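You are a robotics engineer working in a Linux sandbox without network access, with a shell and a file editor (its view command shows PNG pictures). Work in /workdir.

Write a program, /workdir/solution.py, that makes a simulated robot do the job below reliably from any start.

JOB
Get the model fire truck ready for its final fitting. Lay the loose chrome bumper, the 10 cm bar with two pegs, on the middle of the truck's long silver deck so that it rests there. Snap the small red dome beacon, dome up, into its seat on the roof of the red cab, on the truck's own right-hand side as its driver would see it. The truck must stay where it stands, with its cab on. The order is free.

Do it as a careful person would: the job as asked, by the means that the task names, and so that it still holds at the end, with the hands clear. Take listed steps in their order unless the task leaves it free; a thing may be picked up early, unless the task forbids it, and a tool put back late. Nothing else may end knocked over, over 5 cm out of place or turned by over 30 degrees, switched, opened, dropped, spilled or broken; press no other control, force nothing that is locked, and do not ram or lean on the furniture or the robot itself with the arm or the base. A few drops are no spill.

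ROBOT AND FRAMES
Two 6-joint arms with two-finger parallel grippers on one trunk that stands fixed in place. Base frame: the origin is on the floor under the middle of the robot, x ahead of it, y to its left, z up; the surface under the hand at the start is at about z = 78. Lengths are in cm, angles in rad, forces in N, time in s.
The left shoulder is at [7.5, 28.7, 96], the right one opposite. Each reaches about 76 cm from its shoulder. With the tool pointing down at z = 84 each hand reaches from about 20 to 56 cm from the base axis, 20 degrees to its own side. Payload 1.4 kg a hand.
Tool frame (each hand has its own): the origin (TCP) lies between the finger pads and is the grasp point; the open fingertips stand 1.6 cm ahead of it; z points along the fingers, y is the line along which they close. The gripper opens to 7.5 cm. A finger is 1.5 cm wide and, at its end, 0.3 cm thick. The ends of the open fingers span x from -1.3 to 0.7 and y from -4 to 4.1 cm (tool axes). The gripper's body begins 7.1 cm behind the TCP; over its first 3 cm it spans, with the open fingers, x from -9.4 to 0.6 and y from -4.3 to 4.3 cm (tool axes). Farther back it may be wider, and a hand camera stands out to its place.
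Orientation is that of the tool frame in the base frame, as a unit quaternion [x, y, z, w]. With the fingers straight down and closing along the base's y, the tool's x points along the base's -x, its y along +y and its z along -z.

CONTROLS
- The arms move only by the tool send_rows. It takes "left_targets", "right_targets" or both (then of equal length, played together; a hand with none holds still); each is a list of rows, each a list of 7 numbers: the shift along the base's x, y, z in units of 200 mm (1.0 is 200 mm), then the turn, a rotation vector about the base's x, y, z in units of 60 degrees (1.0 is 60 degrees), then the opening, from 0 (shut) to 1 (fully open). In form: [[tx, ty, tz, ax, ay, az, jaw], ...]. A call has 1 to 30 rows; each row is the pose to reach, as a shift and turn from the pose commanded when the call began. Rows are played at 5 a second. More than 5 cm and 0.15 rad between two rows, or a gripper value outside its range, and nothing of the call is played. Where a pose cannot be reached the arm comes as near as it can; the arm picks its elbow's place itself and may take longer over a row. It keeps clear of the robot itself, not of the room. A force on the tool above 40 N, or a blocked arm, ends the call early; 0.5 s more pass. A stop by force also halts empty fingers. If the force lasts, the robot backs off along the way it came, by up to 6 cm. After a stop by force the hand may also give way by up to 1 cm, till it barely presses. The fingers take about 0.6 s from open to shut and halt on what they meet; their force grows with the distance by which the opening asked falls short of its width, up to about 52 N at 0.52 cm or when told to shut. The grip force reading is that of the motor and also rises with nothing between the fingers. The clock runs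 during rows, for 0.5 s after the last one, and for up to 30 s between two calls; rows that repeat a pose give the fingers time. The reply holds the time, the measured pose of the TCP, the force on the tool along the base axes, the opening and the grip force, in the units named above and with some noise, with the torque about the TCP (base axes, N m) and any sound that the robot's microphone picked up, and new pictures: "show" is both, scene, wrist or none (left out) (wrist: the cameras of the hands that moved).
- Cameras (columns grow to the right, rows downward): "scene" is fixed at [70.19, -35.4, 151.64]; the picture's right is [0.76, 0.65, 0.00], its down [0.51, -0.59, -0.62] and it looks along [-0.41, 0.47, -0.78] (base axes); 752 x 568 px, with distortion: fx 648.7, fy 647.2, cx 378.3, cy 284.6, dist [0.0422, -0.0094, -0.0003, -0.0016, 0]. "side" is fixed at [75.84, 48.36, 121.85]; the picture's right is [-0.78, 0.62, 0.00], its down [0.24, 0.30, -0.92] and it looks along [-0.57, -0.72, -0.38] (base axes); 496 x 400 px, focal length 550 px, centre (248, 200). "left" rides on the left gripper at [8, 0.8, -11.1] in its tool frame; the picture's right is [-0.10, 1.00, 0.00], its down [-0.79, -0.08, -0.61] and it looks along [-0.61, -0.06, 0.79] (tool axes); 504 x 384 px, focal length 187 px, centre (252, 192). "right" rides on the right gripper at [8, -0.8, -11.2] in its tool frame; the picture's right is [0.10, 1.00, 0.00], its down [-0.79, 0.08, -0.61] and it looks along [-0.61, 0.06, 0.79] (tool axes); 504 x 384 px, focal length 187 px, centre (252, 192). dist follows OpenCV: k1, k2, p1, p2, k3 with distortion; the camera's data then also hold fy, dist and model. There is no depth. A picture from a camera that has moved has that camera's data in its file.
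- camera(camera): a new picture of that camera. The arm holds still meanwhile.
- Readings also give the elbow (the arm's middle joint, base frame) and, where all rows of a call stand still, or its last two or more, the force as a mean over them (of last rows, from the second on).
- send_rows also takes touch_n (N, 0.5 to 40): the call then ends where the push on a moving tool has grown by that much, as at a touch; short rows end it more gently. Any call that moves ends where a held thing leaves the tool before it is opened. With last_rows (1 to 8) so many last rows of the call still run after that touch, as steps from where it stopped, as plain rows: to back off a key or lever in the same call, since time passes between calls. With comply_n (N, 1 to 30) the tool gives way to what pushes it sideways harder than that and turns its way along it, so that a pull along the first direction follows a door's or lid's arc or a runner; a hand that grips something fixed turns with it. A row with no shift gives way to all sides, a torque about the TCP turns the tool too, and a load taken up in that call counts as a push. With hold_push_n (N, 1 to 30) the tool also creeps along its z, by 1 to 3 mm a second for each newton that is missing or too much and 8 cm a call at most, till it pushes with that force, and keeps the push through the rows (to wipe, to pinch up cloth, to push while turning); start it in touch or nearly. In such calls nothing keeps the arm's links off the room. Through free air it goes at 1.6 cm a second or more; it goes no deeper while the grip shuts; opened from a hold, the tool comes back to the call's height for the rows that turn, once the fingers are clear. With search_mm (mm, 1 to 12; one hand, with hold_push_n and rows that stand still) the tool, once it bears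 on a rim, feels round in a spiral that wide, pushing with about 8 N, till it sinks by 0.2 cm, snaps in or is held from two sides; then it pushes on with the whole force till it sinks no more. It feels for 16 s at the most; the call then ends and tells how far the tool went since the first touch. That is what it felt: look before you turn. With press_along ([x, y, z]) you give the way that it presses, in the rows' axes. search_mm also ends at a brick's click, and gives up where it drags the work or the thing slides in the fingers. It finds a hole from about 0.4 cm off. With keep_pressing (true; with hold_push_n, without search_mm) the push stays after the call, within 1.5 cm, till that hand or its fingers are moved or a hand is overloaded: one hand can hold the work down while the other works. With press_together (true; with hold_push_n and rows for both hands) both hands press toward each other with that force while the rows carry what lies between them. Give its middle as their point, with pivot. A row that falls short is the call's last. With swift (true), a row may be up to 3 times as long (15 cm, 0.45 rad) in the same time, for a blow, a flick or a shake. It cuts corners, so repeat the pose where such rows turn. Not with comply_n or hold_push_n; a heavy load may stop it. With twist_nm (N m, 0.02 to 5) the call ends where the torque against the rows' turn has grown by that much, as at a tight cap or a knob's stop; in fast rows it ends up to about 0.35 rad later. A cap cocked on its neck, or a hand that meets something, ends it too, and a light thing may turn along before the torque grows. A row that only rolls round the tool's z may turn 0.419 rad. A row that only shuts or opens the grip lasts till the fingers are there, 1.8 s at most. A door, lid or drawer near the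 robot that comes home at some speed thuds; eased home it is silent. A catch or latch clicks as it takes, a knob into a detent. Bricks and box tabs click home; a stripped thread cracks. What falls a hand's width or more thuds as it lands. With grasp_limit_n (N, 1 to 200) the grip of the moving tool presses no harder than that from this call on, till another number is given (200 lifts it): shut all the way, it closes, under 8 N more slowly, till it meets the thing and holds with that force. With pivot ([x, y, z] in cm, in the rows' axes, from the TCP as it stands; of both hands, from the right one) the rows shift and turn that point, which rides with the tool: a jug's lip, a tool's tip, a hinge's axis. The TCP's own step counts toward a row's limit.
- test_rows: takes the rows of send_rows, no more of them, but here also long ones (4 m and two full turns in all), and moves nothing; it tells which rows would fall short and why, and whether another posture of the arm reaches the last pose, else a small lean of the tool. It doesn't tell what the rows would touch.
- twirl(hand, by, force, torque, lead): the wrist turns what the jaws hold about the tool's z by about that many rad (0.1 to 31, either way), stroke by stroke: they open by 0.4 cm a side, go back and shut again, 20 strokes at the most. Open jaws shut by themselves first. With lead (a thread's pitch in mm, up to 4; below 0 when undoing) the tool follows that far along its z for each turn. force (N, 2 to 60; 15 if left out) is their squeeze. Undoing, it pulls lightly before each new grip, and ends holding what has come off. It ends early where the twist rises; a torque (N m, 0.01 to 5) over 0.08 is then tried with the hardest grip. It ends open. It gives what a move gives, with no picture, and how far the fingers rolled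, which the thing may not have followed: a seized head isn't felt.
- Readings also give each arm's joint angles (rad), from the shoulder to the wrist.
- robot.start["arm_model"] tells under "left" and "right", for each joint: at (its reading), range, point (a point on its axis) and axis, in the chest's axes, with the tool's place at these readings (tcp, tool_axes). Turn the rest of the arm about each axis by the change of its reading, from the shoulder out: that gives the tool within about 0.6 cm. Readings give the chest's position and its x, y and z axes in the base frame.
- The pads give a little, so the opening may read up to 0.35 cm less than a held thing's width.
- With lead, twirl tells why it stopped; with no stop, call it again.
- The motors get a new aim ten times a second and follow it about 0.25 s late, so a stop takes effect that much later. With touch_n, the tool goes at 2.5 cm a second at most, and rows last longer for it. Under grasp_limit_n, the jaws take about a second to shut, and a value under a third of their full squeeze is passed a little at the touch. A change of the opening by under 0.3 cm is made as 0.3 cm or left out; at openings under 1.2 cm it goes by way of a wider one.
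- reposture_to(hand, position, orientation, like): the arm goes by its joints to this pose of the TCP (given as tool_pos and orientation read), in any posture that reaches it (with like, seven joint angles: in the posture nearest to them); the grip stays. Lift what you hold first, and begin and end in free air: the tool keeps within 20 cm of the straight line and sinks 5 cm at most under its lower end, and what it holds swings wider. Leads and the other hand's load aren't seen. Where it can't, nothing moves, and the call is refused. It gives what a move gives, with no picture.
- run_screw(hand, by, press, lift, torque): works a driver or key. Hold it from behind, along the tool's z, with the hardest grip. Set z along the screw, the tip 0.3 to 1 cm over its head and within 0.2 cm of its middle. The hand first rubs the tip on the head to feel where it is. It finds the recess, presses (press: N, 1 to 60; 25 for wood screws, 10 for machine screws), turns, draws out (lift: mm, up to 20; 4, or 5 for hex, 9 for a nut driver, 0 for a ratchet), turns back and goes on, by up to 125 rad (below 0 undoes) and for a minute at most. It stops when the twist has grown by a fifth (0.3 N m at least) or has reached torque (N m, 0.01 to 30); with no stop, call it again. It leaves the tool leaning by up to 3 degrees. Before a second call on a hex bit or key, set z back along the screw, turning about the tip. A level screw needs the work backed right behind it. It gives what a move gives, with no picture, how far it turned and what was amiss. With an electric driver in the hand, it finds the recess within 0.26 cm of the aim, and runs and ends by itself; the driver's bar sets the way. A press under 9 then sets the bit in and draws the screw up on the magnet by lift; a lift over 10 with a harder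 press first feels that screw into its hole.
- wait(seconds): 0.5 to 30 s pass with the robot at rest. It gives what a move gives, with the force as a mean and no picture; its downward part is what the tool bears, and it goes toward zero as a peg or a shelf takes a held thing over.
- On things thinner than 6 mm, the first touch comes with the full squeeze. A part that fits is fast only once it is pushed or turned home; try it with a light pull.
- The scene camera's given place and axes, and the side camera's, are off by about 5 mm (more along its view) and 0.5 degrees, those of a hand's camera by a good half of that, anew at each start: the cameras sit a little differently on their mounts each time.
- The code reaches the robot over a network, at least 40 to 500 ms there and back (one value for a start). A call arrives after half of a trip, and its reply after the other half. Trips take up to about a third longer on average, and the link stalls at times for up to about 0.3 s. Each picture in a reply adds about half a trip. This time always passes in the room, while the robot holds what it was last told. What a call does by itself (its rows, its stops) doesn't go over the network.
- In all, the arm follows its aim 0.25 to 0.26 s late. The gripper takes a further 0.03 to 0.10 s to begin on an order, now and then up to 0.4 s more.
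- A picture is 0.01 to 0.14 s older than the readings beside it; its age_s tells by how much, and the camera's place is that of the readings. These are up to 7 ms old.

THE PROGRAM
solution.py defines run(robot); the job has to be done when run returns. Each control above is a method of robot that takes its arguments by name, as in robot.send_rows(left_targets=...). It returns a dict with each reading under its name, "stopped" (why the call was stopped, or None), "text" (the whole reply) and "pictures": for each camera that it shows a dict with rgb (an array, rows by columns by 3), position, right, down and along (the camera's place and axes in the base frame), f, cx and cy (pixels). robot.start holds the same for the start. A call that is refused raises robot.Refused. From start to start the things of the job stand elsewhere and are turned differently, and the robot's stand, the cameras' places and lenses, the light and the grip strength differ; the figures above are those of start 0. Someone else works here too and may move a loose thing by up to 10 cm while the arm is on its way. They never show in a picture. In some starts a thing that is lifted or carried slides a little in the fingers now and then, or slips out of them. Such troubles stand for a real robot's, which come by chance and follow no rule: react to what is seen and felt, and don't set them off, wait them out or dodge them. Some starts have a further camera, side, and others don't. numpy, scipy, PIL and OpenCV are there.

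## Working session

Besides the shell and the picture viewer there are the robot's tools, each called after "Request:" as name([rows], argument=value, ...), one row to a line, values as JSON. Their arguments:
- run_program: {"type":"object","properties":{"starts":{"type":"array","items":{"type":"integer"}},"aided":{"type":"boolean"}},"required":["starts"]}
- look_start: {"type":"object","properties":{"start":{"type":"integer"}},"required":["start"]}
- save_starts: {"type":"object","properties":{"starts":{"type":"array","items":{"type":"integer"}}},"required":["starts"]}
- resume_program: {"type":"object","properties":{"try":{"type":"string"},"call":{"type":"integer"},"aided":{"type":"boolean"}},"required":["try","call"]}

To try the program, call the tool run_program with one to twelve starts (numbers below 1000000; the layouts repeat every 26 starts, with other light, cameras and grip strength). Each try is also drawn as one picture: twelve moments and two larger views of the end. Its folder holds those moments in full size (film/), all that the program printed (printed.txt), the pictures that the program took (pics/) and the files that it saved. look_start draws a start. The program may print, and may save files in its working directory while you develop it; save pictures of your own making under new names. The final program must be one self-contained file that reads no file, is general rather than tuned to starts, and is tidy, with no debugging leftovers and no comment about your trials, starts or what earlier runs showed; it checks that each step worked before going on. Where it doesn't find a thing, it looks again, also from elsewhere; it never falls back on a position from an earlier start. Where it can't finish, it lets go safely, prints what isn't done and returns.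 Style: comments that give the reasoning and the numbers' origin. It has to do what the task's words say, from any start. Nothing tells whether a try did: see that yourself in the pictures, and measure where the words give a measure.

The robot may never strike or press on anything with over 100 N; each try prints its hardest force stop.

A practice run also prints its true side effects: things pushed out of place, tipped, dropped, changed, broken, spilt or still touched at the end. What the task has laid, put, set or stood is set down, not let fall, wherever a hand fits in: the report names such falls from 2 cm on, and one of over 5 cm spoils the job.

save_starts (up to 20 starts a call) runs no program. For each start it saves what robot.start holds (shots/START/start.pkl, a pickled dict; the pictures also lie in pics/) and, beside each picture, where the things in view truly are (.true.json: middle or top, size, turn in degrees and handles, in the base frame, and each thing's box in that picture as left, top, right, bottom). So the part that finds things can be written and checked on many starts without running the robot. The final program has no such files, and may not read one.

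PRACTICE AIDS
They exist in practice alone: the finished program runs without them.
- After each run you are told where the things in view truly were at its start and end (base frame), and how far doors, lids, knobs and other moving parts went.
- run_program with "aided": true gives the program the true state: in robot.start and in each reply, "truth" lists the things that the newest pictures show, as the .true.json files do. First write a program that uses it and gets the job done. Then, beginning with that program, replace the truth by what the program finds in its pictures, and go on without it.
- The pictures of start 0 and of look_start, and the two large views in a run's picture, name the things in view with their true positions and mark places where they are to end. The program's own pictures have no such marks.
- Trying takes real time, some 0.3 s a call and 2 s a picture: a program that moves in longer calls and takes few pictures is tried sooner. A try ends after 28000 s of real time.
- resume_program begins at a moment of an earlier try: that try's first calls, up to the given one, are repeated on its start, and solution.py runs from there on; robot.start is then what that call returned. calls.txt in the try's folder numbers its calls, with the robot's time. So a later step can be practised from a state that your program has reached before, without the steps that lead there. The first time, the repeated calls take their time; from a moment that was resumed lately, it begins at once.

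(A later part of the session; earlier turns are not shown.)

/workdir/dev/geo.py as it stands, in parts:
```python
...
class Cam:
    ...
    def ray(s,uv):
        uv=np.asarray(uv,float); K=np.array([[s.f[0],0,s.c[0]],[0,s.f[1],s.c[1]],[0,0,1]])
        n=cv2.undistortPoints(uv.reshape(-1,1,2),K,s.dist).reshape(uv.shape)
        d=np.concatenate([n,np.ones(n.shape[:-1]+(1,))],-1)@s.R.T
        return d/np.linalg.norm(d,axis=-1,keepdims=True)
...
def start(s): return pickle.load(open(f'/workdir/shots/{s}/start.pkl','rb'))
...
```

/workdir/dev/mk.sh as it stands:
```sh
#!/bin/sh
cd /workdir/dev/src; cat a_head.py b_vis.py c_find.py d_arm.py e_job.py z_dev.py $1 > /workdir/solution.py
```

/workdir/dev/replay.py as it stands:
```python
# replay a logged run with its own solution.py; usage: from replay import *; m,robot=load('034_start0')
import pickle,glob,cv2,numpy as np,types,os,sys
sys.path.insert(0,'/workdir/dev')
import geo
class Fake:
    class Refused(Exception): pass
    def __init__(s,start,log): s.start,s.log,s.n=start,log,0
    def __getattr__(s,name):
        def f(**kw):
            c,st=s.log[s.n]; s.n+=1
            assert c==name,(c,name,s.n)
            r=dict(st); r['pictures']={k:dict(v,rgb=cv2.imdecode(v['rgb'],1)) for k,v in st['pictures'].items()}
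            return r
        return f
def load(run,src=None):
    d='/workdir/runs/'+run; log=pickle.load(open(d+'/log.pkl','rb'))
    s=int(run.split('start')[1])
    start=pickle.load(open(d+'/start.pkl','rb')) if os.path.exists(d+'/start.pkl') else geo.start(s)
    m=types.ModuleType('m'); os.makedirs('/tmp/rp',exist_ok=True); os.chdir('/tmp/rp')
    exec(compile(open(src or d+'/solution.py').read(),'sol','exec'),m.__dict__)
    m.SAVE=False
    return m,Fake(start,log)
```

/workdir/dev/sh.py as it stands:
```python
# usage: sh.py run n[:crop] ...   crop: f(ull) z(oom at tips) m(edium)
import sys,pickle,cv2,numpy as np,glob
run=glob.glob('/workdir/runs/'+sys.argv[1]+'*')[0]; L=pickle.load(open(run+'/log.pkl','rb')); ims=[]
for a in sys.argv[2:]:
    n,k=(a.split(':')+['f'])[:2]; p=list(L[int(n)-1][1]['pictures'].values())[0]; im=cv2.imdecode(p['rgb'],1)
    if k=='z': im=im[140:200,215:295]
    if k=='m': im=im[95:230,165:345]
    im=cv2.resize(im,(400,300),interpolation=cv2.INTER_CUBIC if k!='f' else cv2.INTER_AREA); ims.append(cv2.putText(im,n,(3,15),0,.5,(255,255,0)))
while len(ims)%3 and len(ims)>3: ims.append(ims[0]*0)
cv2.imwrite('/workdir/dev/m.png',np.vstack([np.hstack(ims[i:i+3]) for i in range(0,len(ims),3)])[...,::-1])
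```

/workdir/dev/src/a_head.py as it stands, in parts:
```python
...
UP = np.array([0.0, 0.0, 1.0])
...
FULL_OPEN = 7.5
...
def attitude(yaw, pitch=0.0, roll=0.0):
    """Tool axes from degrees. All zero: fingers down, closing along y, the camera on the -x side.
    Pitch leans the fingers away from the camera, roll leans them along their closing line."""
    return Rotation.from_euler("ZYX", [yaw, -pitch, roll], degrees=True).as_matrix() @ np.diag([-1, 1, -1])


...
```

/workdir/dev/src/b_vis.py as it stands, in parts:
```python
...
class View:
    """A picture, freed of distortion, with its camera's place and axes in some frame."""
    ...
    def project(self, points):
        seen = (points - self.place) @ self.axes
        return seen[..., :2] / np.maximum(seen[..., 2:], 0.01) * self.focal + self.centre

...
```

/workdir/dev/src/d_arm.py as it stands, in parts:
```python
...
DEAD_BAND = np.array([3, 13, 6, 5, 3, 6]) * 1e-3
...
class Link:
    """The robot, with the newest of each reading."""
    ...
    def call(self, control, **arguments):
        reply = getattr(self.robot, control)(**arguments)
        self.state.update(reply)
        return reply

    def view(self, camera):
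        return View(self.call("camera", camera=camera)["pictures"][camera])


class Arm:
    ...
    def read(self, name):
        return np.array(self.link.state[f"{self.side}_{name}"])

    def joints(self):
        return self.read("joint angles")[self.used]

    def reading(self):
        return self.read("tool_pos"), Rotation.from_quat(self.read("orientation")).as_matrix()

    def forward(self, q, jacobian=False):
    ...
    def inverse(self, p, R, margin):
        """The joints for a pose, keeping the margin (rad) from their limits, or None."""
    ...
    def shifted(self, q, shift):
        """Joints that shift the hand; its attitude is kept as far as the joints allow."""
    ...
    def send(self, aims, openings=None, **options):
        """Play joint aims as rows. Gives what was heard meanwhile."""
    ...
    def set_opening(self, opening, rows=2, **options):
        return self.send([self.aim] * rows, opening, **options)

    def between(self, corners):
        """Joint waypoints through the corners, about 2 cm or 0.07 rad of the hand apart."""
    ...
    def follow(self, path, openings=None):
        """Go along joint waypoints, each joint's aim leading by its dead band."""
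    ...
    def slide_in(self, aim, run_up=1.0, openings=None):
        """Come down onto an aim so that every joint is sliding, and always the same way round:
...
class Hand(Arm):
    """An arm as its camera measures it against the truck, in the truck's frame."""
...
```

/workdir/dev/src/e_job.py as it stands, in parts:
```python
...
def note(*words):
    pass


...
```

```bash
cd /workdir; cat > solution.py <<'EOF'
import numpy as np
np.set_printoptions(precision=2,suppress=True,linewidth=200)
def run(robot):
    o=open('notes.txt','w')
    def show(tag,r): print(tag,r['time_s'],np.array(r['left_tool_pos']),np.array(r['left_wrist_force']),np.array(r['left_moment']),(np.array(r['left_joint angles'])*1000).round().astype(int)[[0,1,3,4,5,6]],file=o,flush=True)
    z=[0,0,0,0,0,0,2.8/7.5]
    show('up',robot.send_rows(left_targets=[[0,0,0.1]+z[3:]]*2))
    for k in range(5): show('row1',robot.send_rows(left_targets=[z]))
    for k in range(6): show('tiny',robot.send_rows(left_targets=[[0,0,1e-4*(-1)**k]+z[3:]]))
    for k in range(6): show('1mm',robot.send_rows(left_targets=[[0,0,5e-3*(-1)**k]+z[3:]]))
    for k in range(2): show('row1',robot.send_rows(left_targets=[z]))
    for k in range(6):
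        show('jaw',robot.send_rows(left_targets=[z[:6]+[0.3+0.1*(k%2)]]))
        show(' row1',robot.send_rows(left_targets=[z[:6]+[0.3+0.1*(k%2)]]))
    for k in range(6): show('jaw6',robot.send_rows(left_targets=[z[:6]+[0.3+0.1*(k%2)]]*6))
    for k in range(6): show('jawshut',robot.send_rows(left_targets=[z[:6]+[0.21*(k%2)]]))
EOF
```

```text
(no output)
```

Request:
resume_program(try="034_start1", call=55)

```text
start 1: the program ran to its end; ended at 158 s after 44 calls; force stops 0; side effects: none; picture: runs/036_start1/film.png
truly, at the start (base frame, cm): chrome bumper middle [56.3, -9.4, 79.2], turned 9.0 degrees; truck deck top [45.2, -8.8, 83.8], turned -90.0 degrees; truck cab middle [45.0, 9.8, 83.8], turned -90.0 degrees; front left wheel middle [40.8, 7.5, 80.1], turned to -0.0 degrees (shut 0.0, open 360.0); rear left wheel middle [41.5, -20.4, 80.1], turned to -0.0 degrees (shut 0.0, open 360.0); boom rest middle [45.0, 2.3, 85.1], turned -90.0 degrees; model fire truck middle [44.9, -7.9, 82.1], turned -90.0 degrees; front right wheel middle [49.2, 7.5, 80.1], turned to -0.0 degrees (shut 0.0, open 360.0); rear right wheel middle [48.4, -20.4, 80.1], turned to -0.0 degrees (shut 0.0, open 360.0); roof beacon middle [57.0, 7.0, 78.6], turned -90.0 degrees
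truly, at the end (base frame, cm): chrome bumper middle [57.8, -8.3, 79.2], turned 4.0 degrees; truck deck top [45.2, -8.8, 83.8], turned -90.0 degrees; truck cab middle [45.0, 9.8, 83.8], turned -90.0 degrees; roof beacon middle [57.0, 7.0, 78.6], turned -90.0 degrees; front right wheel middle [49.2, 7.5, 80.1], turned to -0.0 degrees (shut 0.0, open 360.0); boom rest middle [45.0, 2.3, 85.1], turned -90.0 degrees; model fire truck middle [44.9, -7.9, 82.1], turned -90.0 degrees; mirror stay middle [83.7, 15.0, 78.4], turned -90.0 degrees; rear right wheel middle [48.4, -20.4, 80.1], turned to -0.0 degrees (shut 0.0, open 360.0); mirror head middle [85.2, 13.0, 78.5], turned -90.0 degrees; ladder bracket middle [86.0, 2.6, 78.5], turned 129.0 degrees; mirror stay middle [86.7, 11.6, 78.5], turned -90.0 degrees; ladder bracket middle [86.3, -1.1, 78.5], turned -98.0 degrees; mirror stay middle [87.0, 14.6, 78.5], turned -90.0 degrees; rear left wheel middle [41.5, -20.4, 80.1], turned to -0.0 degrees (shut 0.0, open 360.0); paper towel middle [93.3, 4.6, 78.3], its own corners [[82.6, 17.6, 78.3], [83.6, -9.1, 78.7], [104.0, -9.0, 78.3], [103.1, 18.5, 78.3]], 100% lying open
truly, parts that move: front left wheel turns from 0 (shut) to 360 (open) degrees: -0 at the start, -0 to -0 on the way, -0 at the end; rear left wheel turns from 0 (shut) to 360 (open) degrees: -0 at the start, -0 to -0 on the way, -0 at the end; front right wheel turns from 0 (shut) to 360 (open) degrees: -0 at the start, -0 to -0 on the way, -0 at the end; rear right wheel turns from 0 (shut) to 360 (open) degrees: -0 at the start, -0 to -0 on the way, -0 at the end
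```

```bash
cd /workdir; cat runs/036_start1/notes.txt
```

```text
up 105.3 [57.5   6.31 84.35] [-5.5  2.9 -0.3] [-0.03 -0.05  0.01] [ 414 1140  627  991 1382 -513]
row1 106.3 [57.5   6.31 84.35] [-5.7  2.2 -1.2] [-0.06 -0.04 -0.01] [ 414 1140  627  991 1382 -513]
row1 107.3 [57.5   6.31 84.35] [-6.2  2.  -1.2] [-0.02 -0.02 -0.02] [ 414 1140  627  991 1382 -513]
row1 108.3 [57.5   6.3  84.35] [-5.6  3.1 -0.3] [-0.05 -0.08 -0.04] [ 414 1140  627  991 1382 -513]
row1 109.3 [57.51  6.3  84.35] [-4.7  3.2 -1.1] [-0.04 -0.08 -0.02] [ 414 1140  625  991 1382 -513]
row1 110.3 [57.51  6.3  84.35] [-5.6  2.6 -0.5] [-0.06 -0.06 -0.02] [ 414 1140  625  991 1382 -513]
tiny 111.4 [57.51  6.3  84.35] [-4.6  2.  -0.6] [-0.05 -0.07 -0.02] [ 414 1140  625  991 1382 -513]
tiny 112.4 [57.51  6.3  84.35] [-5.3  3.  -0.1] [ 0.01 -0.04 -0.01] [ 414 1140  625  991 1382 -513]
tiny 113.4 [57.51  6.29 84.35] [-5.2  2.4 -0.1] [ 0.01 -0.03 -0.01] [ 414 1140  625  991 1382 -513]
tiny 114.4 [57.51  6.29 84.36] [-5.1  2.6 -0.6] [-0.03 -0.07 -0.02] [ 414 1140  625  991 1382 -513]
tiny 115.4 [57.51  6.29 84.36] [-4.4  2.3  0. ] [-0.01 -0.1  -0.02] [ 414 1140  625  993 1382 -513]
tiny 116.4 [57.51  6.29 84.36] [-5.1  3.4  0.1] [-0.03 -0.06  0.01] [ 414 1140  625  993 1382 -513]
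1mm 117.4 [57.57  6.29 84.6 ] [-5.   2.5 -0.5] [ 0.02 -0.05  0.01] [ 414 1143  611 1002 1382 -513]
1mm 118.4 [57.57  6.29 84.6 ] [-4.8  2.8 -0.8] [ 0.   -0.05  0.01] [ 414 1143  611 1002 1382 -513]
1mm 119.4 [57.55  6.29 84.6 ] [-3.4  2.1 -0.1] [-0.02 -0.02 -0.01] [ 414 1143  609 1004 1382 -513]
1mm 120.5 [57.52  6.29 84.54] [ 2.9 -0.6  0.9] [ 0.01  0.03 -0.02] [ 414 1145  607 1005 1382 -513]
1mm 121.5 [57.51  6.29 84.53] [ 2.3 -1.6  0.7] [-0.02  0.01  0.01] [ 414 1145  607 1005 1382 -513]
1mm 122.5 [57.51  6.29 84.52] [ 2.4 -0.4  0.4] [-0.01  0.01 -0.02] [ 414 1145  607 1005 1382 -513]
row1 123.5 [57.45  6.31 84.56] [-7.3  4.   0. ] [-0.02 -0.01 -0.01] [ 414 1143  611 1005 1382 -513]
row1 124.5 [57.46  6.31 84.56] [-8.5  3.3 -0.8] [ 0.01 -0.06  0.  ] [ 414 1143  611 1007 1382 -513]
jaw 125.5 [57.48  6.32 84.58] [-9.4  4.  -0.7] [-0.01 -0.03 -0.02] [ 414 1145  607 1009 1382 -511]
 row1 126.5 [57.48  6.31 84.59] [-8.1  2.7 -0.8] [ 0.01 -0.07 -0.02] [ 414 1145  607 1009 1381 -513]
jaw 127.7 [57.49  6.3  84.6 ] [-3.4  2.   0.6] [ 0.   -0.05 -0.02] [ 414 1145  604 1009 1381 -511]
 row1 128.7 [57.49  6.3  84.6 ] [-4.6  2.  -0.1] [ 0.04 -0.04 -0.04] [ 414 1145  604 1009 1381 -511]
jaw 129.9 [57.55  6.37 84.58] [-1.1  1.3  0.2] [0.03 0.   0.  ] [ 412 1147  604 1011 1381 -513]
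 row1 130.9 [57.55  6.37 84.57] [-2.   1.   0.6] [0.03 0.02 0.02] [ 412 1147  604 1011 1381 -513]
jaw 132.2 [57.52  6.34 84.56] [-5.9  2.9 -0.1] [ 0.01 -0.05 -0.02] [ 414 1145  606 1009 1381 -511]
 row1 133.2 [57.52  6.33 84.56] [-6.5  2.1 -0.2] [ 0.01  0.01 -0.01] [ 414 1145  606 1009 1381 -511]
jaw 134.2 [57.55  6.36 84.57] [-0.8 -0.2  0.5] [0.03 0.03 0.02] [ 412 1147  602 1011 1381 -513]
 row1 135.2 [57.55  6.36 84.56] [-1.6  0.2  0.4] [ 0.03 -0.03  0.01] [ 412 1147  602 1011 1381 -513]
jaw 136.2 [57.52  6.33 84.55] [-5.8  2.  -1.2] [ 0.02 -0.07 -0.01] [ 414 1145  606 1009 1381 -511]
 row1 137.2 [57.52  6.33 84.55] [-7.   2.7 -0.5] [-0.02 -0.04  0.02] [ 414 1145  606 1009 1381 -511]
jaw6 139.4 [57.55  6.36 84.55] [-1.5  0.1  0.1] [0.05 0.03 0.  ] [ 412 1147  602 1011 1381 -511]
jaw6 141.6 [57.54  6.33 84.55] [-1.8  0.8  1. ] [ 0.07 -0.01 -0.01] [ 414 1147  602 1011 1381 -511]
jaw6 143.8 [57.52  6.35 84.56] [-7.9  3.1 -0.2] [ 0.01 -0.05 -0.04] [ 414 1145  606 1009 1381 -511]
jaw6 146.1 [57.53  6.33 84.56] [-3.5  2.1  0.4] [ 0.04  0.01 -0.04] [ 414 1147  602 1011 1381 -511]
jaw6 148.3 [57.54  6.36 84.55] [-1.9  1.9  0.3] [ 0.04 -0.01  0.  ] [ 412 1147  602 1011 1381 -511]
jaw6 150.5 [57.52  6.32 84.54] [-5.6  1.8  0.3] [-0.02  0.01  0.02] [ 414 1147  604 1009 1381 -511]
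jawshut 151.7 [57.54  6.35 84.55] [-1.3  0.4  1. ] [0. 0. 0.] [ 412 1148  600 1011 1381 -511]
jawshut 152.9 [57.53  6.32 84.55] [-1.1  0.5 -0.1] [-0.01  0.01 -0.02] [ 414 1148  600 1011 1381 -511]
jawshut 154.1 [57.54  6.35 84.53] [-3.   1.2 -0.2] [ 0.03 -0.01  0.04] [ 412 1148  602 1011 1381 -511]
jawshut 155.3 [57.53  6.28 84.64] [ 1.2 -0.1  0. ] [ 0.02 -0.01 -0.03] [ 414 1148  597 1012 1381 -511]
jawshut 156.5 [57.53  6.32 84.63] [-4.1  1.6  0. ] [-0.01 -0.01  0.03] [ 412 1147  600 1011 1381 -511]
jawshut 157.7 [57.53  6.28 84.63] [0.1 0.  2. ] [0.03 0.02 0.  ] [ 414 1148  597 1012 1381 -511]
```

```bash
cd /workdir/dev; cat > x1.py <<'EOF'

def run(robot):
    robot.start.setdefault('arm_model',geo.start(0)['arm_model'])
    link=Link(robot); L,Rr=Hand(link,'left'),Hand(link,'right')
    try:
        L.opening=1.6
        for p in ([50,-20,95],[58,-9,84]):
            q=Rr.inverse(np.array(p,float),attitude(35,35),0.02); Rr.follow(Rr.between([Rr.joints(),q]),FULL_OPEN)
        def both(tag):
            link.view('right'); link.view('left'); note(tag,L.reading()[0],L.read('wrist_force'),L.read('gripper_width'),L)
        both('start')
        aim=L.aim
        for d in (0.5,1.0,1.5):
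            L.slide_in(L.shifted(aim,-d*UP)); both(d)
    finally:
        pickle.dump(_LOG,open('log.pkl','wb'))
EOF
./mk.sh ../x1.py
```

```text
(no output)
```

Request:
resume_program(try="034_start0", call=57, aided=true)

```text
start 0: the program crashed; ended at 112 s after 11 calls; force stops 0; side effects: none; picture: runs/037_start0/film.png
truly, at the start (base frame, cm): chrome bumper middle [51.4, -10.1, 79.4], turned 105.0 degrees; truck deck top [40.2, -13.8, 83.8], turned -90.0 degrees; truck cab middle [40.0, 4.8, 83.8], turned -90.0 degrees; front left wheel middle [35.8, 2.5, 80.1], turned to -0.0 degrees (shut 0.0, open 360.0); boom rest middle [40.0, -2.7, 85.1], turned -90.0 degrees; model fire truck middle [39.9, -12.9, 82.1], turned -90.0 degrees; rear left wheel middle [36.5, -25.4, 80.1], turned to -0.0 degrees (shut 0.0, open 360.0); front right wheel middle [44.2, 2.5, 80.1], turned to -0.0 degrees (shut 0.0, open 360.0); rear right wheel middle [43.4, -25.4, 80.1], turned to -0.0 degrees (shut 0.0, open 360.0); roof beacon middle [52.0, 2.0, 78.6], turned -90.0 degrees
truly, at the end (base frame, cm): chrome bumper middle [40.4, -13.9, 85.0], turned -180.0 degrees; truck deck top [40.2, -14.0, 83.8], turned -90.0 degrees; truck cab middle [40.0, 4.6, 83.8], turned -90.0 degrees; roof beacon middle [52.0, 2.0, 78.6], turned -90.0 degrees; front right wheel middle [44.2, 2.3, 80.1], turned to 5.6 degrees (shut 0.0, open 360.0); boom rest middle [40.0, -2.9, 85.1], turned -90.0 degrees; model fire truck middle [39.9, -13.1, 82.1], turned -90.0 degrees; rear right wheel middle [43.4, -25.6, 80.1], turned to 5.6 degrees (shut 0.0, open 360.0); ladder bracket middle [81.2, -6.1, 78.5], turned -98.0 degrees; ladder bracket middle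 [81.0, -2.4, 78.5], turned 129.0 degrees; putty stick middle [77.6, -23.6, 78.4], turned -90.0 degrees; model fire axe middle [83.1, -16.2, 78.4], turned -90.0 degrees; model fire axe middle [83.7, -16.9, 78.4], turned -90.0 degrees; mirror stay middle [78.7, 10.0, 78.4], turned -90.0 degrees; mirror head middle [80.2, 8.0, 78.5], turned -90.0 degrees; model fire axe middle [85.2, -18.5, 78.4], turned -90.0 degrees
truly, parts that move: front left wheel turns from 0 (shut) to 360 (open) degrees: -0 at the start, -0 to 5.6 on the way, 5.6 at the end; rear left wheel turns from 0 (shut) to 360 (open) degrees: -0 at the start, -0 to 5.6 on the way, 5.6 at the end; front right wheel turns from 0 (shut) to 360 (open) degrees: -0 at the start, -0 to 5.6 on the way, 5.6 at the end; rear right wheel turns from 0 (shut) to 360 (open) degrees: -0 at the start, -0 to 5.6 on the way, 5.6 at the end; clothes peg leg turns from 0 (shut) to 14 (open) degrees: -0 at the start, -0 to -0 on the way, -0 at the end
Traceback (most recent call last):
  File "solution.py", line 1102, in run
    L.slide_in(L.shifted(aim,-d*UP)); both(d)
    ~~~~~~~~~~^^^^^^^^^^^^^^^^^^^^^^
  File "solution.py", line 543, in slide_in
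    return self.send(aims)
           ~~~~~~~~~^^^^^^
  File "solution.py", line 502, in send
    raise Trouble(f"the {self.side} arm was stopped: {reply['stopped'] or 'out of reach'}")
<run_path>.Trouble: the left arm was stopped: out of reach
```

```bash
cd /workdir/dev; cat ../runs/037_start0/notes.txt; python3 sh.py 037_start0 3 4 12
```

```text
#4 start [51.83  2.18 80.56] [-1.6  1.2 -1.4] 1.59 <l dp[0. 0. 0.] dR[0. 0. 0.] be[12.  -2.6 78.6] t0 y-90> 
#7 0.50 [51.89  2.11 80.25] [-2.9  1.9 -0.3] 1.59 <l dp[0. 0. 0.] dR[0. 0. 0.] be[12.  -2.6 78.6] t0 y-90> 
#10 1.00 [51.94  2.14 79.94] [ 7.5 -5.   2.9] 1.59 <l dp[0. 0. 0.] dR[0. 0. 0.] be[12.  -2.6 78.6] t0 y-90> Traceback (most recent call last):
  File "/workdir/dev/sh.py", line 5, in <module>
    n,k=(a.split(':')+['f'])[:2]; p=list(L[int(n)-1][1]['pictures'].values())[0]; im=cv2.imdecode(p['rgb'],1)
                                         ~^^^^^^^^^^
IndexError: list index out of range
```

View /workdir/dev/m.png

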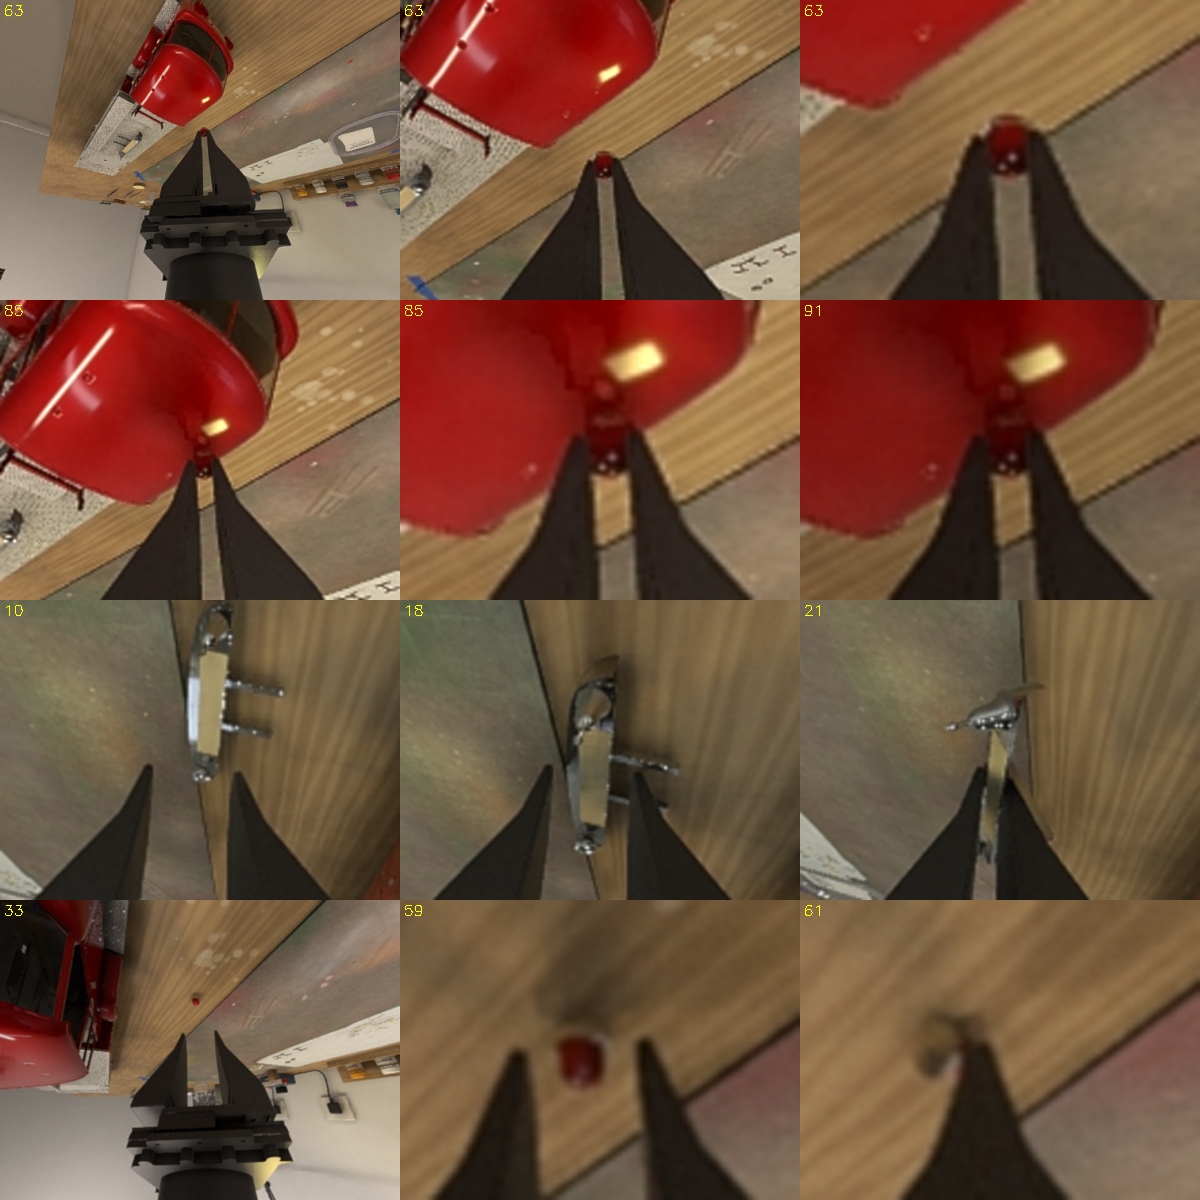

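```bash
cd /workdir/dev; cat ../runs/037_start0/printed.txt | head -5; python3 - <<'EOF'
import pickle,cv2,numpy as np
L=pickle.load(open('/workdir/runs/037_start0/log.pkl','rb'))
print(L[10][1]['text'][:900])
ims=[cv2.imdecode(L[n-1][1]['pictures']['right']['rgb'],1)[...,::-1] for n in (3,9)]
cv2.imwrite('m.png',np.hstack(ims))
EOF
```

```text
Traceback (most recent call last):
time_s: 112.2
left_tool_pos: [51.85, 2.05, 79.89]
left_orientation: [0.417, 0.895, -0.085, 0.135]
left_wrist_force: [-2.0, 1.2, 1.9]
left_moment: [0.03, 0.07, -0.01]
left_gripper_width: 1.59
left_grasp_force: 0.1
left_joint angles: [0.529, 1.127, 0.0, 0.808, 0.918, 1.428, -0.323]
left_elbow: [28.31, 17.01, 107.31]
left hand out of reach, approached as far as the arm can: row 6 (row 6: the arm would meet the other arm; short by 0.5 cm and 0.0 rad)
right_tool_pos: [57.86, -8.96, 84.15]
right_orientation: [-0.288, 0.909, 0.091, 0.288]
right_wrist_force: [-5.1, -2.1, 0.7]
right_moment: [0.0, -0.01, 0.04]
right_gripper_width: 7.47
right_grasp_force: 0.1
right_joint angles: [0.358, 0.848, 0.0, 1.248, 0.447, 1.424, -0.211]
right_elbow: [26.39, -22.41, 113.5]
left joints allow a turn about the tool's z of: [0.0, -2.443]
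chest position: [0.01, -0.01, 96.0]
chest axes: [[1.0, 0.0, 0.0], [0.0, 1.0,
```

View /workdir/dev/m.png

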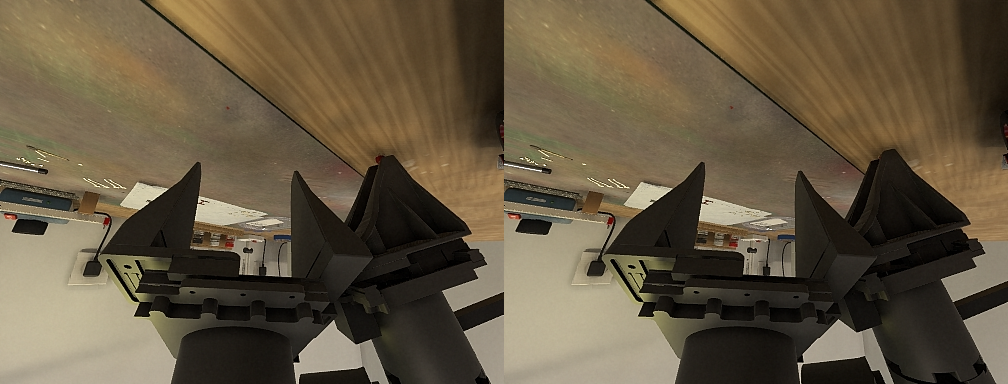

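```bash
cd /workdir/dev; python3 - <<'EOF'
import pickle,cv2,numpy as np,sys
from replay import *
m,_=load('034_start0')
L=pickle.load(open('/workdir/runs/037_start0/log.pkl','rb'))
ims=[]
for n in (3,6,9):
    st=L[n-1][1]; p=dict(st['pictures']['right']); p['rgb']=cv2.imdecode(p['rgb'],1); v=m.View(p)
    # virtual upright camera aimed at the tip
    d=v.ray(np.array([384.,156])); d/=np.linalg.norm(d); r=np.cross(d,[0,0,1]); r/=np.linalg.norm(r); dn=np.cross(d,r)
    dist=(78.6-v.place[2])/d[2]; print(v.place,d,dist,np.linalg.norm(v.place-[52,2,78.6]),st['left_tool_pos'],np.degrees(np.arctan2(d[1],d[0])),np.degrees(np.arcsin(d[2])))
    dist=np.linalg.norm(v.place-[52,2,78.6])
    g=np.mgrid[-200:200,-200:200]/100
    P=v.place+d*dist+g[1][...,None]*r+g[0][...,None]*dn
    im=cv2.remap(p['rgb'],v.project(P).astype(np.float32),None,cv2.INTER_CUBIC)
    im=np.clip((im/255.)**0.6*300,0,255).astype(np.uint8)
    for k in range(0,400,50): im[k,:8]=255; im[:8,k]=255
    ims.append(im[...,::-1])
cv2.imwrite('/workdir/dev/m.png',np.hstack(ims))
EOF
```

```text
[ 47.65 -17.04  88.58] [ 0.21  0.89 -0.42] 23.993146319050986 21.932726688672343 [51.83, 2.18, 80.56] 76.91531930793887 -24.579290132562704
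[ 47.66 -17.03  88.59] [ 0.21  0.89 -0.42] 24.03397389105712 21.926618526348292 [51.89, 2.11, 80.25] 76.91046784572768 -24.560987386472352
[ 47.67 -17.02  88.59] [ 0.21  0.89 -0.42] 24.042055269031245 21.915962219350536 [51.94, 2.14, 79.94] 76.90691871372123 -24.55218603870135
```

View /workdir/dev/m.png

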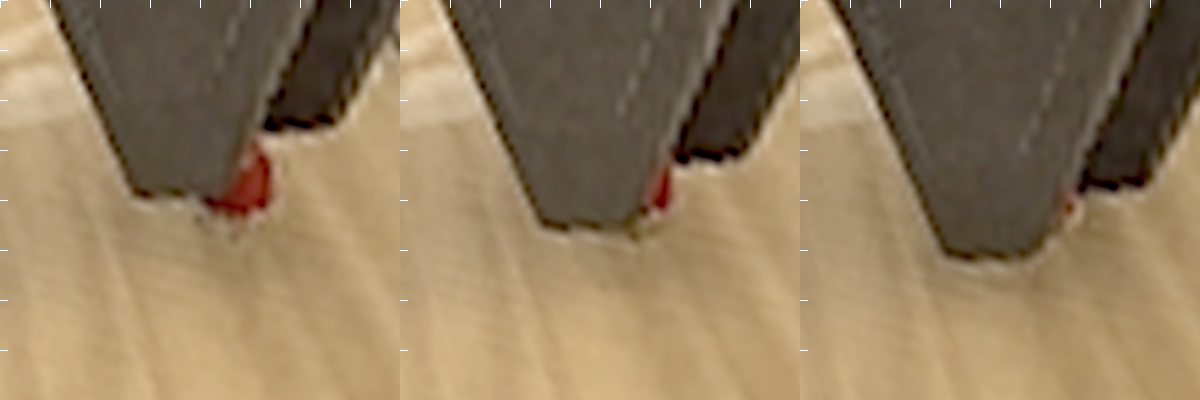

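```bash
cd /workdir/dev; cat > x2.py <<'EOF'

def run(robot):
    robot.start.setdefault('arm_model',geo.start(1)['arm_model'])
    link=Link(robot); L=Hand(link,'left'); L.opening=2.8
    o=open('notes.txt','w'); rec=[]
    try:
        aim=L.shifted(L.aim,1.0*UP)
        rng=np.random.default_rng(0)
        for variant in ('plain','long','jiggle'):
            for k in range(8):
                a=L.shifted(aim,rng.normal(0,.1,3)); L.opening=2.6
                if variant=='plain': L.slide_in(a)
                if variant=='long': L.slide_in(a,2.5)
                if variant=='jiggle':
                    J=L.forward(a,True)[2]; way=np.array([3.5,16,10.5,0,0,9])*1e-3; way[3:5]=np.linalg.lstsq(J[:2,3:5],-J[:2]@way,rcond=None)[0]
                    lead=np.sign(way)*DEAD_BAND; back=L.between([L.aim,a-way-lead])
                    aims=back+back[-1:]+[a+lead-way*j/3 for j in range(3,-1,-1)]+[a+lead]*2+[a]*3
                    L.send(aims,[2.6+0.4*(j%2) for j in range(len(aims))])
                row=[]
                for op in (None,2.0,1.6,1.2):
                    if op: L.set_opening(op)
                    row.append(np.r_[L.reading()[0]-L.forward(a)[0],(L.joints()-a)*1e3,L.read('wrist_force')[0]])
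                row=np.array(row); rec.append(row)
                print(variant,'z',row[:,2],'x',row[:,0],'sh',row[:,4].round().astype(int),'el',row[:,5].round().astype(int),'F',row[:,-1].round().astype(int),file=o,flush=True)
    finally:
        pickle.dump(rec,open('log.pkl','wb'))
EOF
./mk.sh ../x2.py
```

```text
(no output)
```

Request:
resume_program(try="034_start1", call=55)

```text
start 1: the program ran to its end; ended at 274 s after 96 calls; force stops 0; side effects: none; picture: runs/038_start1/film.png
truly, at the start (base frame, cm): chrome bumper middle [56.3, -9.4, 79.2], turned 9.0 degrees; truck deck top [45.2, -8.8, 83.8], turned -90.0 degrees; truck cab middle [45.0, 9.8, 83.8], turned -90.0 degrees; front left wheel middle [40.8, 7.5, 80.1], turned to -0.0 degrees (shut 0.0, open 360.0); rear left wheel middle [41.5, -20.4, 80.1], turned to -0.0 degrees (shut 0.0, open 360.0); boom rest middle [45.0, 2.3, 85.1], turned -90.0 degrees; model fire truck middle [44.9, -7.9, 82.1], turned -90.0 degrees; front right wheel middle [49.2, 7.5, 80.1], turned to -0.0 degrees (shut 0.0, open 360.0); rear right wheel middle [48.4, -20.4, 80.1], turned to -0.0 degrees (shut 0.0, open 360.0); roof beacon middle [57.0, 7.0, 78.6], turned -90.0 degrees
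truly, at the end (base frame, cm): chrome bumper middle [57.8, -8.3, 79.2], turned 4.0 degrees; truck deck top [45.2, -8.8, 83.8], turned -90.0 degrees; truck cab middle [45.0, 9.8, 83.8], turned -90.0 degrees; roof beacon middle [57.0, 7.0, 78.6], turned -90.0 degrees; front right wheel middle [49.2, 7.5, 80.1], turned to -0.0 degrees (shut 0.0, open 360.0); boom rest middle [45.0, 2.3, 85.1], turned -90.0 degrees; model fire truck middle [44.9, -7.9, 82.1], turned -90.0 degrees; mirror stay middle [83.7, 15.0, 78.4], turned -90.0 degrees; rear right wheel middle [48.4, -20.4, 80.1], turned to -0.0 degrees (shut 0.0, open 360.0); mirror head middle [85.2, 13.0, 78.5], turned -90.0 degrees; ladder bracket middle [86.0, 2.6, 78.5], turned 129.0 degrees; mirror stay middle [86.7, 11.6, 78.5], turned -90.0 degrees; ladder bracket middle [86.3, -1.1, 78.5], turned -98.0 degrees; mirror stay middle [87.0, 14.6, 78.5], turned -90.0 degrees; rear left wheel middle [41.5, -20.4, 80.1], turned to -0.0 degrees (shut 0.0, open 360.0); paper towel middle [93.3, 4.6, 78.3], its own corners [[82.6, 17.6, 78.3], [83.6, -9.1, 78.7], [104.0, -9.0, 78.3], [103.1, 18.5, 78.3]], 100% lying open
truly, parts that move: front left wheel turns from 0 (shut) to 360 (open) degrees: -0 at the start, -0 to -0 on the way, -0 at the end; rear left wheel turns from 0 (shut) to 360 (open) degrees: -0 at the start, -0 to -0 on the way, -0 at the end; front right wheel turns from 0 (shut) to 360 (open) degrees: -0 at the start, -0 to -0 on the way, -0 at the end; rear right wheel turns from 0 (shut) to 360 (open) degrees: -0 at the start, -0 to -0 on the way, -0 at the end
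```

```bash
cd /workdir/dev; cat ../runs/038_start1/notes.txt
```

```text
plain z [-0.02 -0.04 -0.05 -0.05] x [-0.09 -0.09 -0.11 -0.1 ] sh [-3 -3 -3 -3] el [8 8 8 8] F [12  4  3  6]
plain z [-0.27  0.42 -0.09  0.1 ] x [-0.19 -0.04 -0.09 -0.07] sh [ 2 -4 -2 -4] el [ 6 -7  7  4] F [-9  2  3 -4]
plain z [ 0.02 -0.03 -0.03 -0.02] x [-0.08 -0.12 -0.12 -0.12] sh [-1 -1 -1 -1] el [1 3 3 3] F [12  4  4  4]
plain z [0.55 0.55 0.55 0.55] x [-0.01 -0.    0.02 -0.  ] sh [-11 -11 -11 -11] el [5 3 1 3] F [-2  0  1 -1]
plain z [0.49 0.48 0.47 0.46] x [ 0.02  0.02  0.02 -0.  ] sh [-5 -5 -5 -5] el [-9 -9 -7 -7] F [ 3  3  2 -1]
plain z [-0.02 -0.04 -0.05 -0.05] x [-0.09 -0.06 -0.06 -0.06] sh [-3 -3 -3 -3] el [7 7 9 9] F [1 5 5 6]
plain z [ 0.43 -0.02 -0.02 -0.02] x [ 0.05 -0.12 -0.12 -0.13] sh [-2  0  0  0] el [-10   2   2   2] F [-3  4  6  5]
plain z [0.76 0.73 0.25 0.82] x [ 0.12  0.11 -0.01  0.11] sh [-9 -8 -6 -8] el [-12 -12   2 -16] F [ 2  0  4 -7]
long z [0.5  0.55 0.59 0.22] x [0.06 0.09 0.17 0.01] sh [-5 -3 -3 -3] el [ -9 -13 -14  -2] F [-11   1   3   1]
long z [0.21 0.03 0.04 0.44] x [ 0.12 -0.    0.02  0.08] sh [-7 -7 -5 -9] el [ 6 11 11  2] F [ 3  4  6 -5]
long z [ 0.51  0.75 -0.09 -0.09] x [-0.04  0.13 -0.05 -0.08] sh [-7 -7 -3 -5] el [ -6 -14  12  14] F [-1 -7  4  2]
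long z [0.13 0.15 0.15 0.16] x [-0.   -0.02 -0.01 -0.01] sh [ -9 -11 -11 -11] el [14 16 16 16] F [-6 -4 -3 -4]
long z [ 0.03 -0.02 -0.19 -0.18] x [-0.03  0.04 -0.04 -0.06] sh [3 3 3 3] el [-4 -4  2  2] F [-11   6   0   0]
long z [ 0.03  0.21  0.26 -0.14] x [0.14 0.16 0.07 0.06] sh [13 13  9 13] el [-25 -32 -28 -20] F [-1  5 -5  6]
long z [ 0.14  0.06 -0.44 -0.45] x [-0.1  -0.08 -0.29 -0.31] sh [ 0  0 -2 -4] el [-3 -1 20 22] F [11  5  7  0]
long z [0.36 0.63 0.25 0.48] x [-0.23 -0.09 -0.2  -0.16] sh [-18 -20 -18 -20] el [23 18 25 22] F [-11  -7   4  -5]
jiggle z [0.21 0.69 0.69 0.7 ] x [-0.16 -0.05 -0.03  0.01] sh [-14 -16 -14 -14] el [21  7  3  3] F [-4 -6  1  4]
jiggle z [-0.08 -0.08 -0.08 -0.08] x [-0.18 -0.19 -0.2  -0.19] sh [-3 -3 -3 -3] el [7 7 9 9] F [ 3  2 -2 -1]
jiggle z [-0.06 -0.06 -0.06 -0.07] x [-0.07 -0.08 -0.08 -0.08] sh [2 2 2 2] el [-2 -1 -1 -1] F [5 3 4 6]
jiggle z [-0.04 -0.05 -0.07 -0.07] x [0.03 0.01 0.02 0.  ] sh [6 5 6 5] el [-9 -7 -9 -7] F [6 2 6 3]
jiggle z [ 0.25 -0.06 -0.06 -0.06] x [-0.03 -0.02 -0.03 -0.03] sh [-2 -1 -1 -1] el [-5  4  4  4] F [-4  6  3  4]
jiggle z [-0.26 -0.04 -0.15 -0.09] x [-0.29 -0.22 -0.22 -0.23] sh [-13 -15 -13 -15] el [34 30 30 30] F [-10  -4   6  -1]
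jiggle z [0.06 0.05 0.03 0.04] x [-0.03 -0.05 -0.05 -0.04] sh [2 2 2 2] el [-5 -5 -4 -5] F [3 3 0 5]
jiggle z [-0.5  -0.46 -0.49 -0.46] x [-0.23 -0.23 -0.25 -0.23] sh [ 0  0 -2 -2] el [17 19 23 21] F [8 4 3 7]
```

```bash
cd /workdir/dev; cat > x2.py <<'EOF'

def run(robot):
    robot.start.setdefault('arm_model',geo.start(1)['arm_model'])
    link=Link(robot); L=Hand(link,'left'); L.opening=2.8
    o=open('notes.txt','w'); rec=[]
    try:
        aim=L.shifted(L.aim,1.0*UP)
        rng=np.random.default_rng(1)
        for variant in ('zero','tiny','tinyjaw','jaw','limitjaw','wait','other'):
            for k in range(6):
                a=L.shifted(aim,rng.normal(0,.1,3)); L.opening=2.6
                L.slide_in(a)
                row=[]
                for j,op in enumerate((None,2.2,1.8,2.2,1.8,2.2,1.8)):
                    if op:
                        dy=(1e-3*(-1)**j if 'tiny' in variant else 0)
                        r=[[0,dy,0,0,0,0,(op if 'jaw' in variant else 2.6)/7.5]]*2
                        if variant=='wait': link.call('wait',seconds=1)
                        elif variant=='other': link.call('send_rows',right_targets=[[0,0,0,0,0,0,op/7.5]]*2)
                        else: link.call('send_rows',left_targets=r,**({'grasp_limit_n':100} if variant=='limitjaw' else {}))
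                    row.append(np.r_[L.reading()[0]-L.forward(a)[0],(L.joints()-a)*1e3,L.read('wrist_force')[0]])
                row=np.array(row); rec.append(row)
                print(variant,'z',(row[:,2]*100).round().astype(int),'sh',row[:,4].round().astype(int),'el',row[:,5].round().astype(int),'F',row[:,-1].round().astype(int),file=o,flush=True)
    finally:
        pickle.dump(rec,open('log.pkl','wb'))
EOF
./mk.sh ../x2.py
```

```text
(no output)
```

Request:
resume_program(try="034_start1", call=55)

```text
start 1: the program ran to its end; ended at 550 s after 294 calls; force stops 0; side effects: none; picture: runs/039_start1/film.png
truly, at the start (base frame, cm): chrome bumper middle [56.3, -9.4, 79.2], turned 9.0 degrees; truck deck top [45.2, -8.8, 83.8], turned -90.0 degrees; truck cab middle [45.0, 9.8, 83.8], turned -90.0 degrees; front left wheel middle [40.8, 7.5, 80.1], turned to -0.0 degrees (shut 0.0, open 360.0); rear left wheel middle [41.5, -20.4, 80.1], turned to -0.0 degrees (shut 0.0, open 360.0); boom rest middle [45.0, 2.3, 85.1], turned -90.0 degrees; model fire truck middle [44.9, -7.9, 82.1], turned -90.0 degrees; front right wheel middle [49.2, 7.5, 80.1], turned to -0.0 degrees (shut 0.0, open 360.0); rear right wheel middle [48.4, -20.4, 80.1], turned to -0.0 degrees (shut 0.0, open 360.0); roof beacon middle [57.0, 7.0, 78.6], turned -90.0 degrees
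truly, at the end (base frame, cm): chrome bumper middle [57.8, -8.3, 79.2], turned 4.0 degrees; truck deck top [45.2, -8.8, 83.8], turned -90.0 degrees; truck cab middle [45.0, 9.8, 83.8], turned -90.0 degrees; roof beacon middle [57.0, 7.0, 78.6], turned -90.0 degrees; front right wheel middle [49.2, 7.5, 80.1], turned to -0.0 degrees (shut 0.0, open 360.0); boom rest middle [45.0, 2.3, 85.1], turned -90.0 degrees; model fire truck middle [44.9, -7.9, 82.1], turned -90.0 degrees; mirror stay middle [83.7, 15.0, 78.4], turned -90.0 degrees; rear right wheel middle [48.4, -20.4, 80.1], turned to -0.0 degrees (shut 0.0, open 360.0); mirror head middle [85.2, 13.0, 78.5], turned -90.0 degrees; ladder bracket middle [86.0, 2.6, 78.5], turned 129.0 degrees; mirror stay middle [86.7, 11.6, 78.5], turned -90.0 degrees; ladder bracket middle [86.3, -1.1, 78.5], turned -98.0 degrees; mirror stay middle [87.0, 14.6, 78.5], turned -90.0 degrees; rear left wheel middle [41.5, -20.4, 80.1], turned to -0.0 degrees (shut 0.0, open 360.0); paper towel middle [93.3, 4.6, 78.3], its own corners [[82.6, 17.6, 78.3], [83.6, -9.1, 78.7], [104.0, -9.0, 78.3], [103.1, 18.5, 78.3]], 100% lying open
truly, parts that move: front left wheel turns from 0 (shut) to 360 (open) degrees: -0 at the start, -0 to -0 on the way, -0 at the end; rear left wheel turns from 0 (shut) to 360 (open) degrees: -0 at the start, -0 to -0 on the way, -0 at the end; front right wheel turns from 0 (shut) to 360 (open) degrees: -0 at the start, -0 to -0 on the way, -0 at the end; rear right wheel turns from 0 (shut) to 360 (open) degrees: -0 at the start, -0 to -0 on the way, -0 at the end
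```

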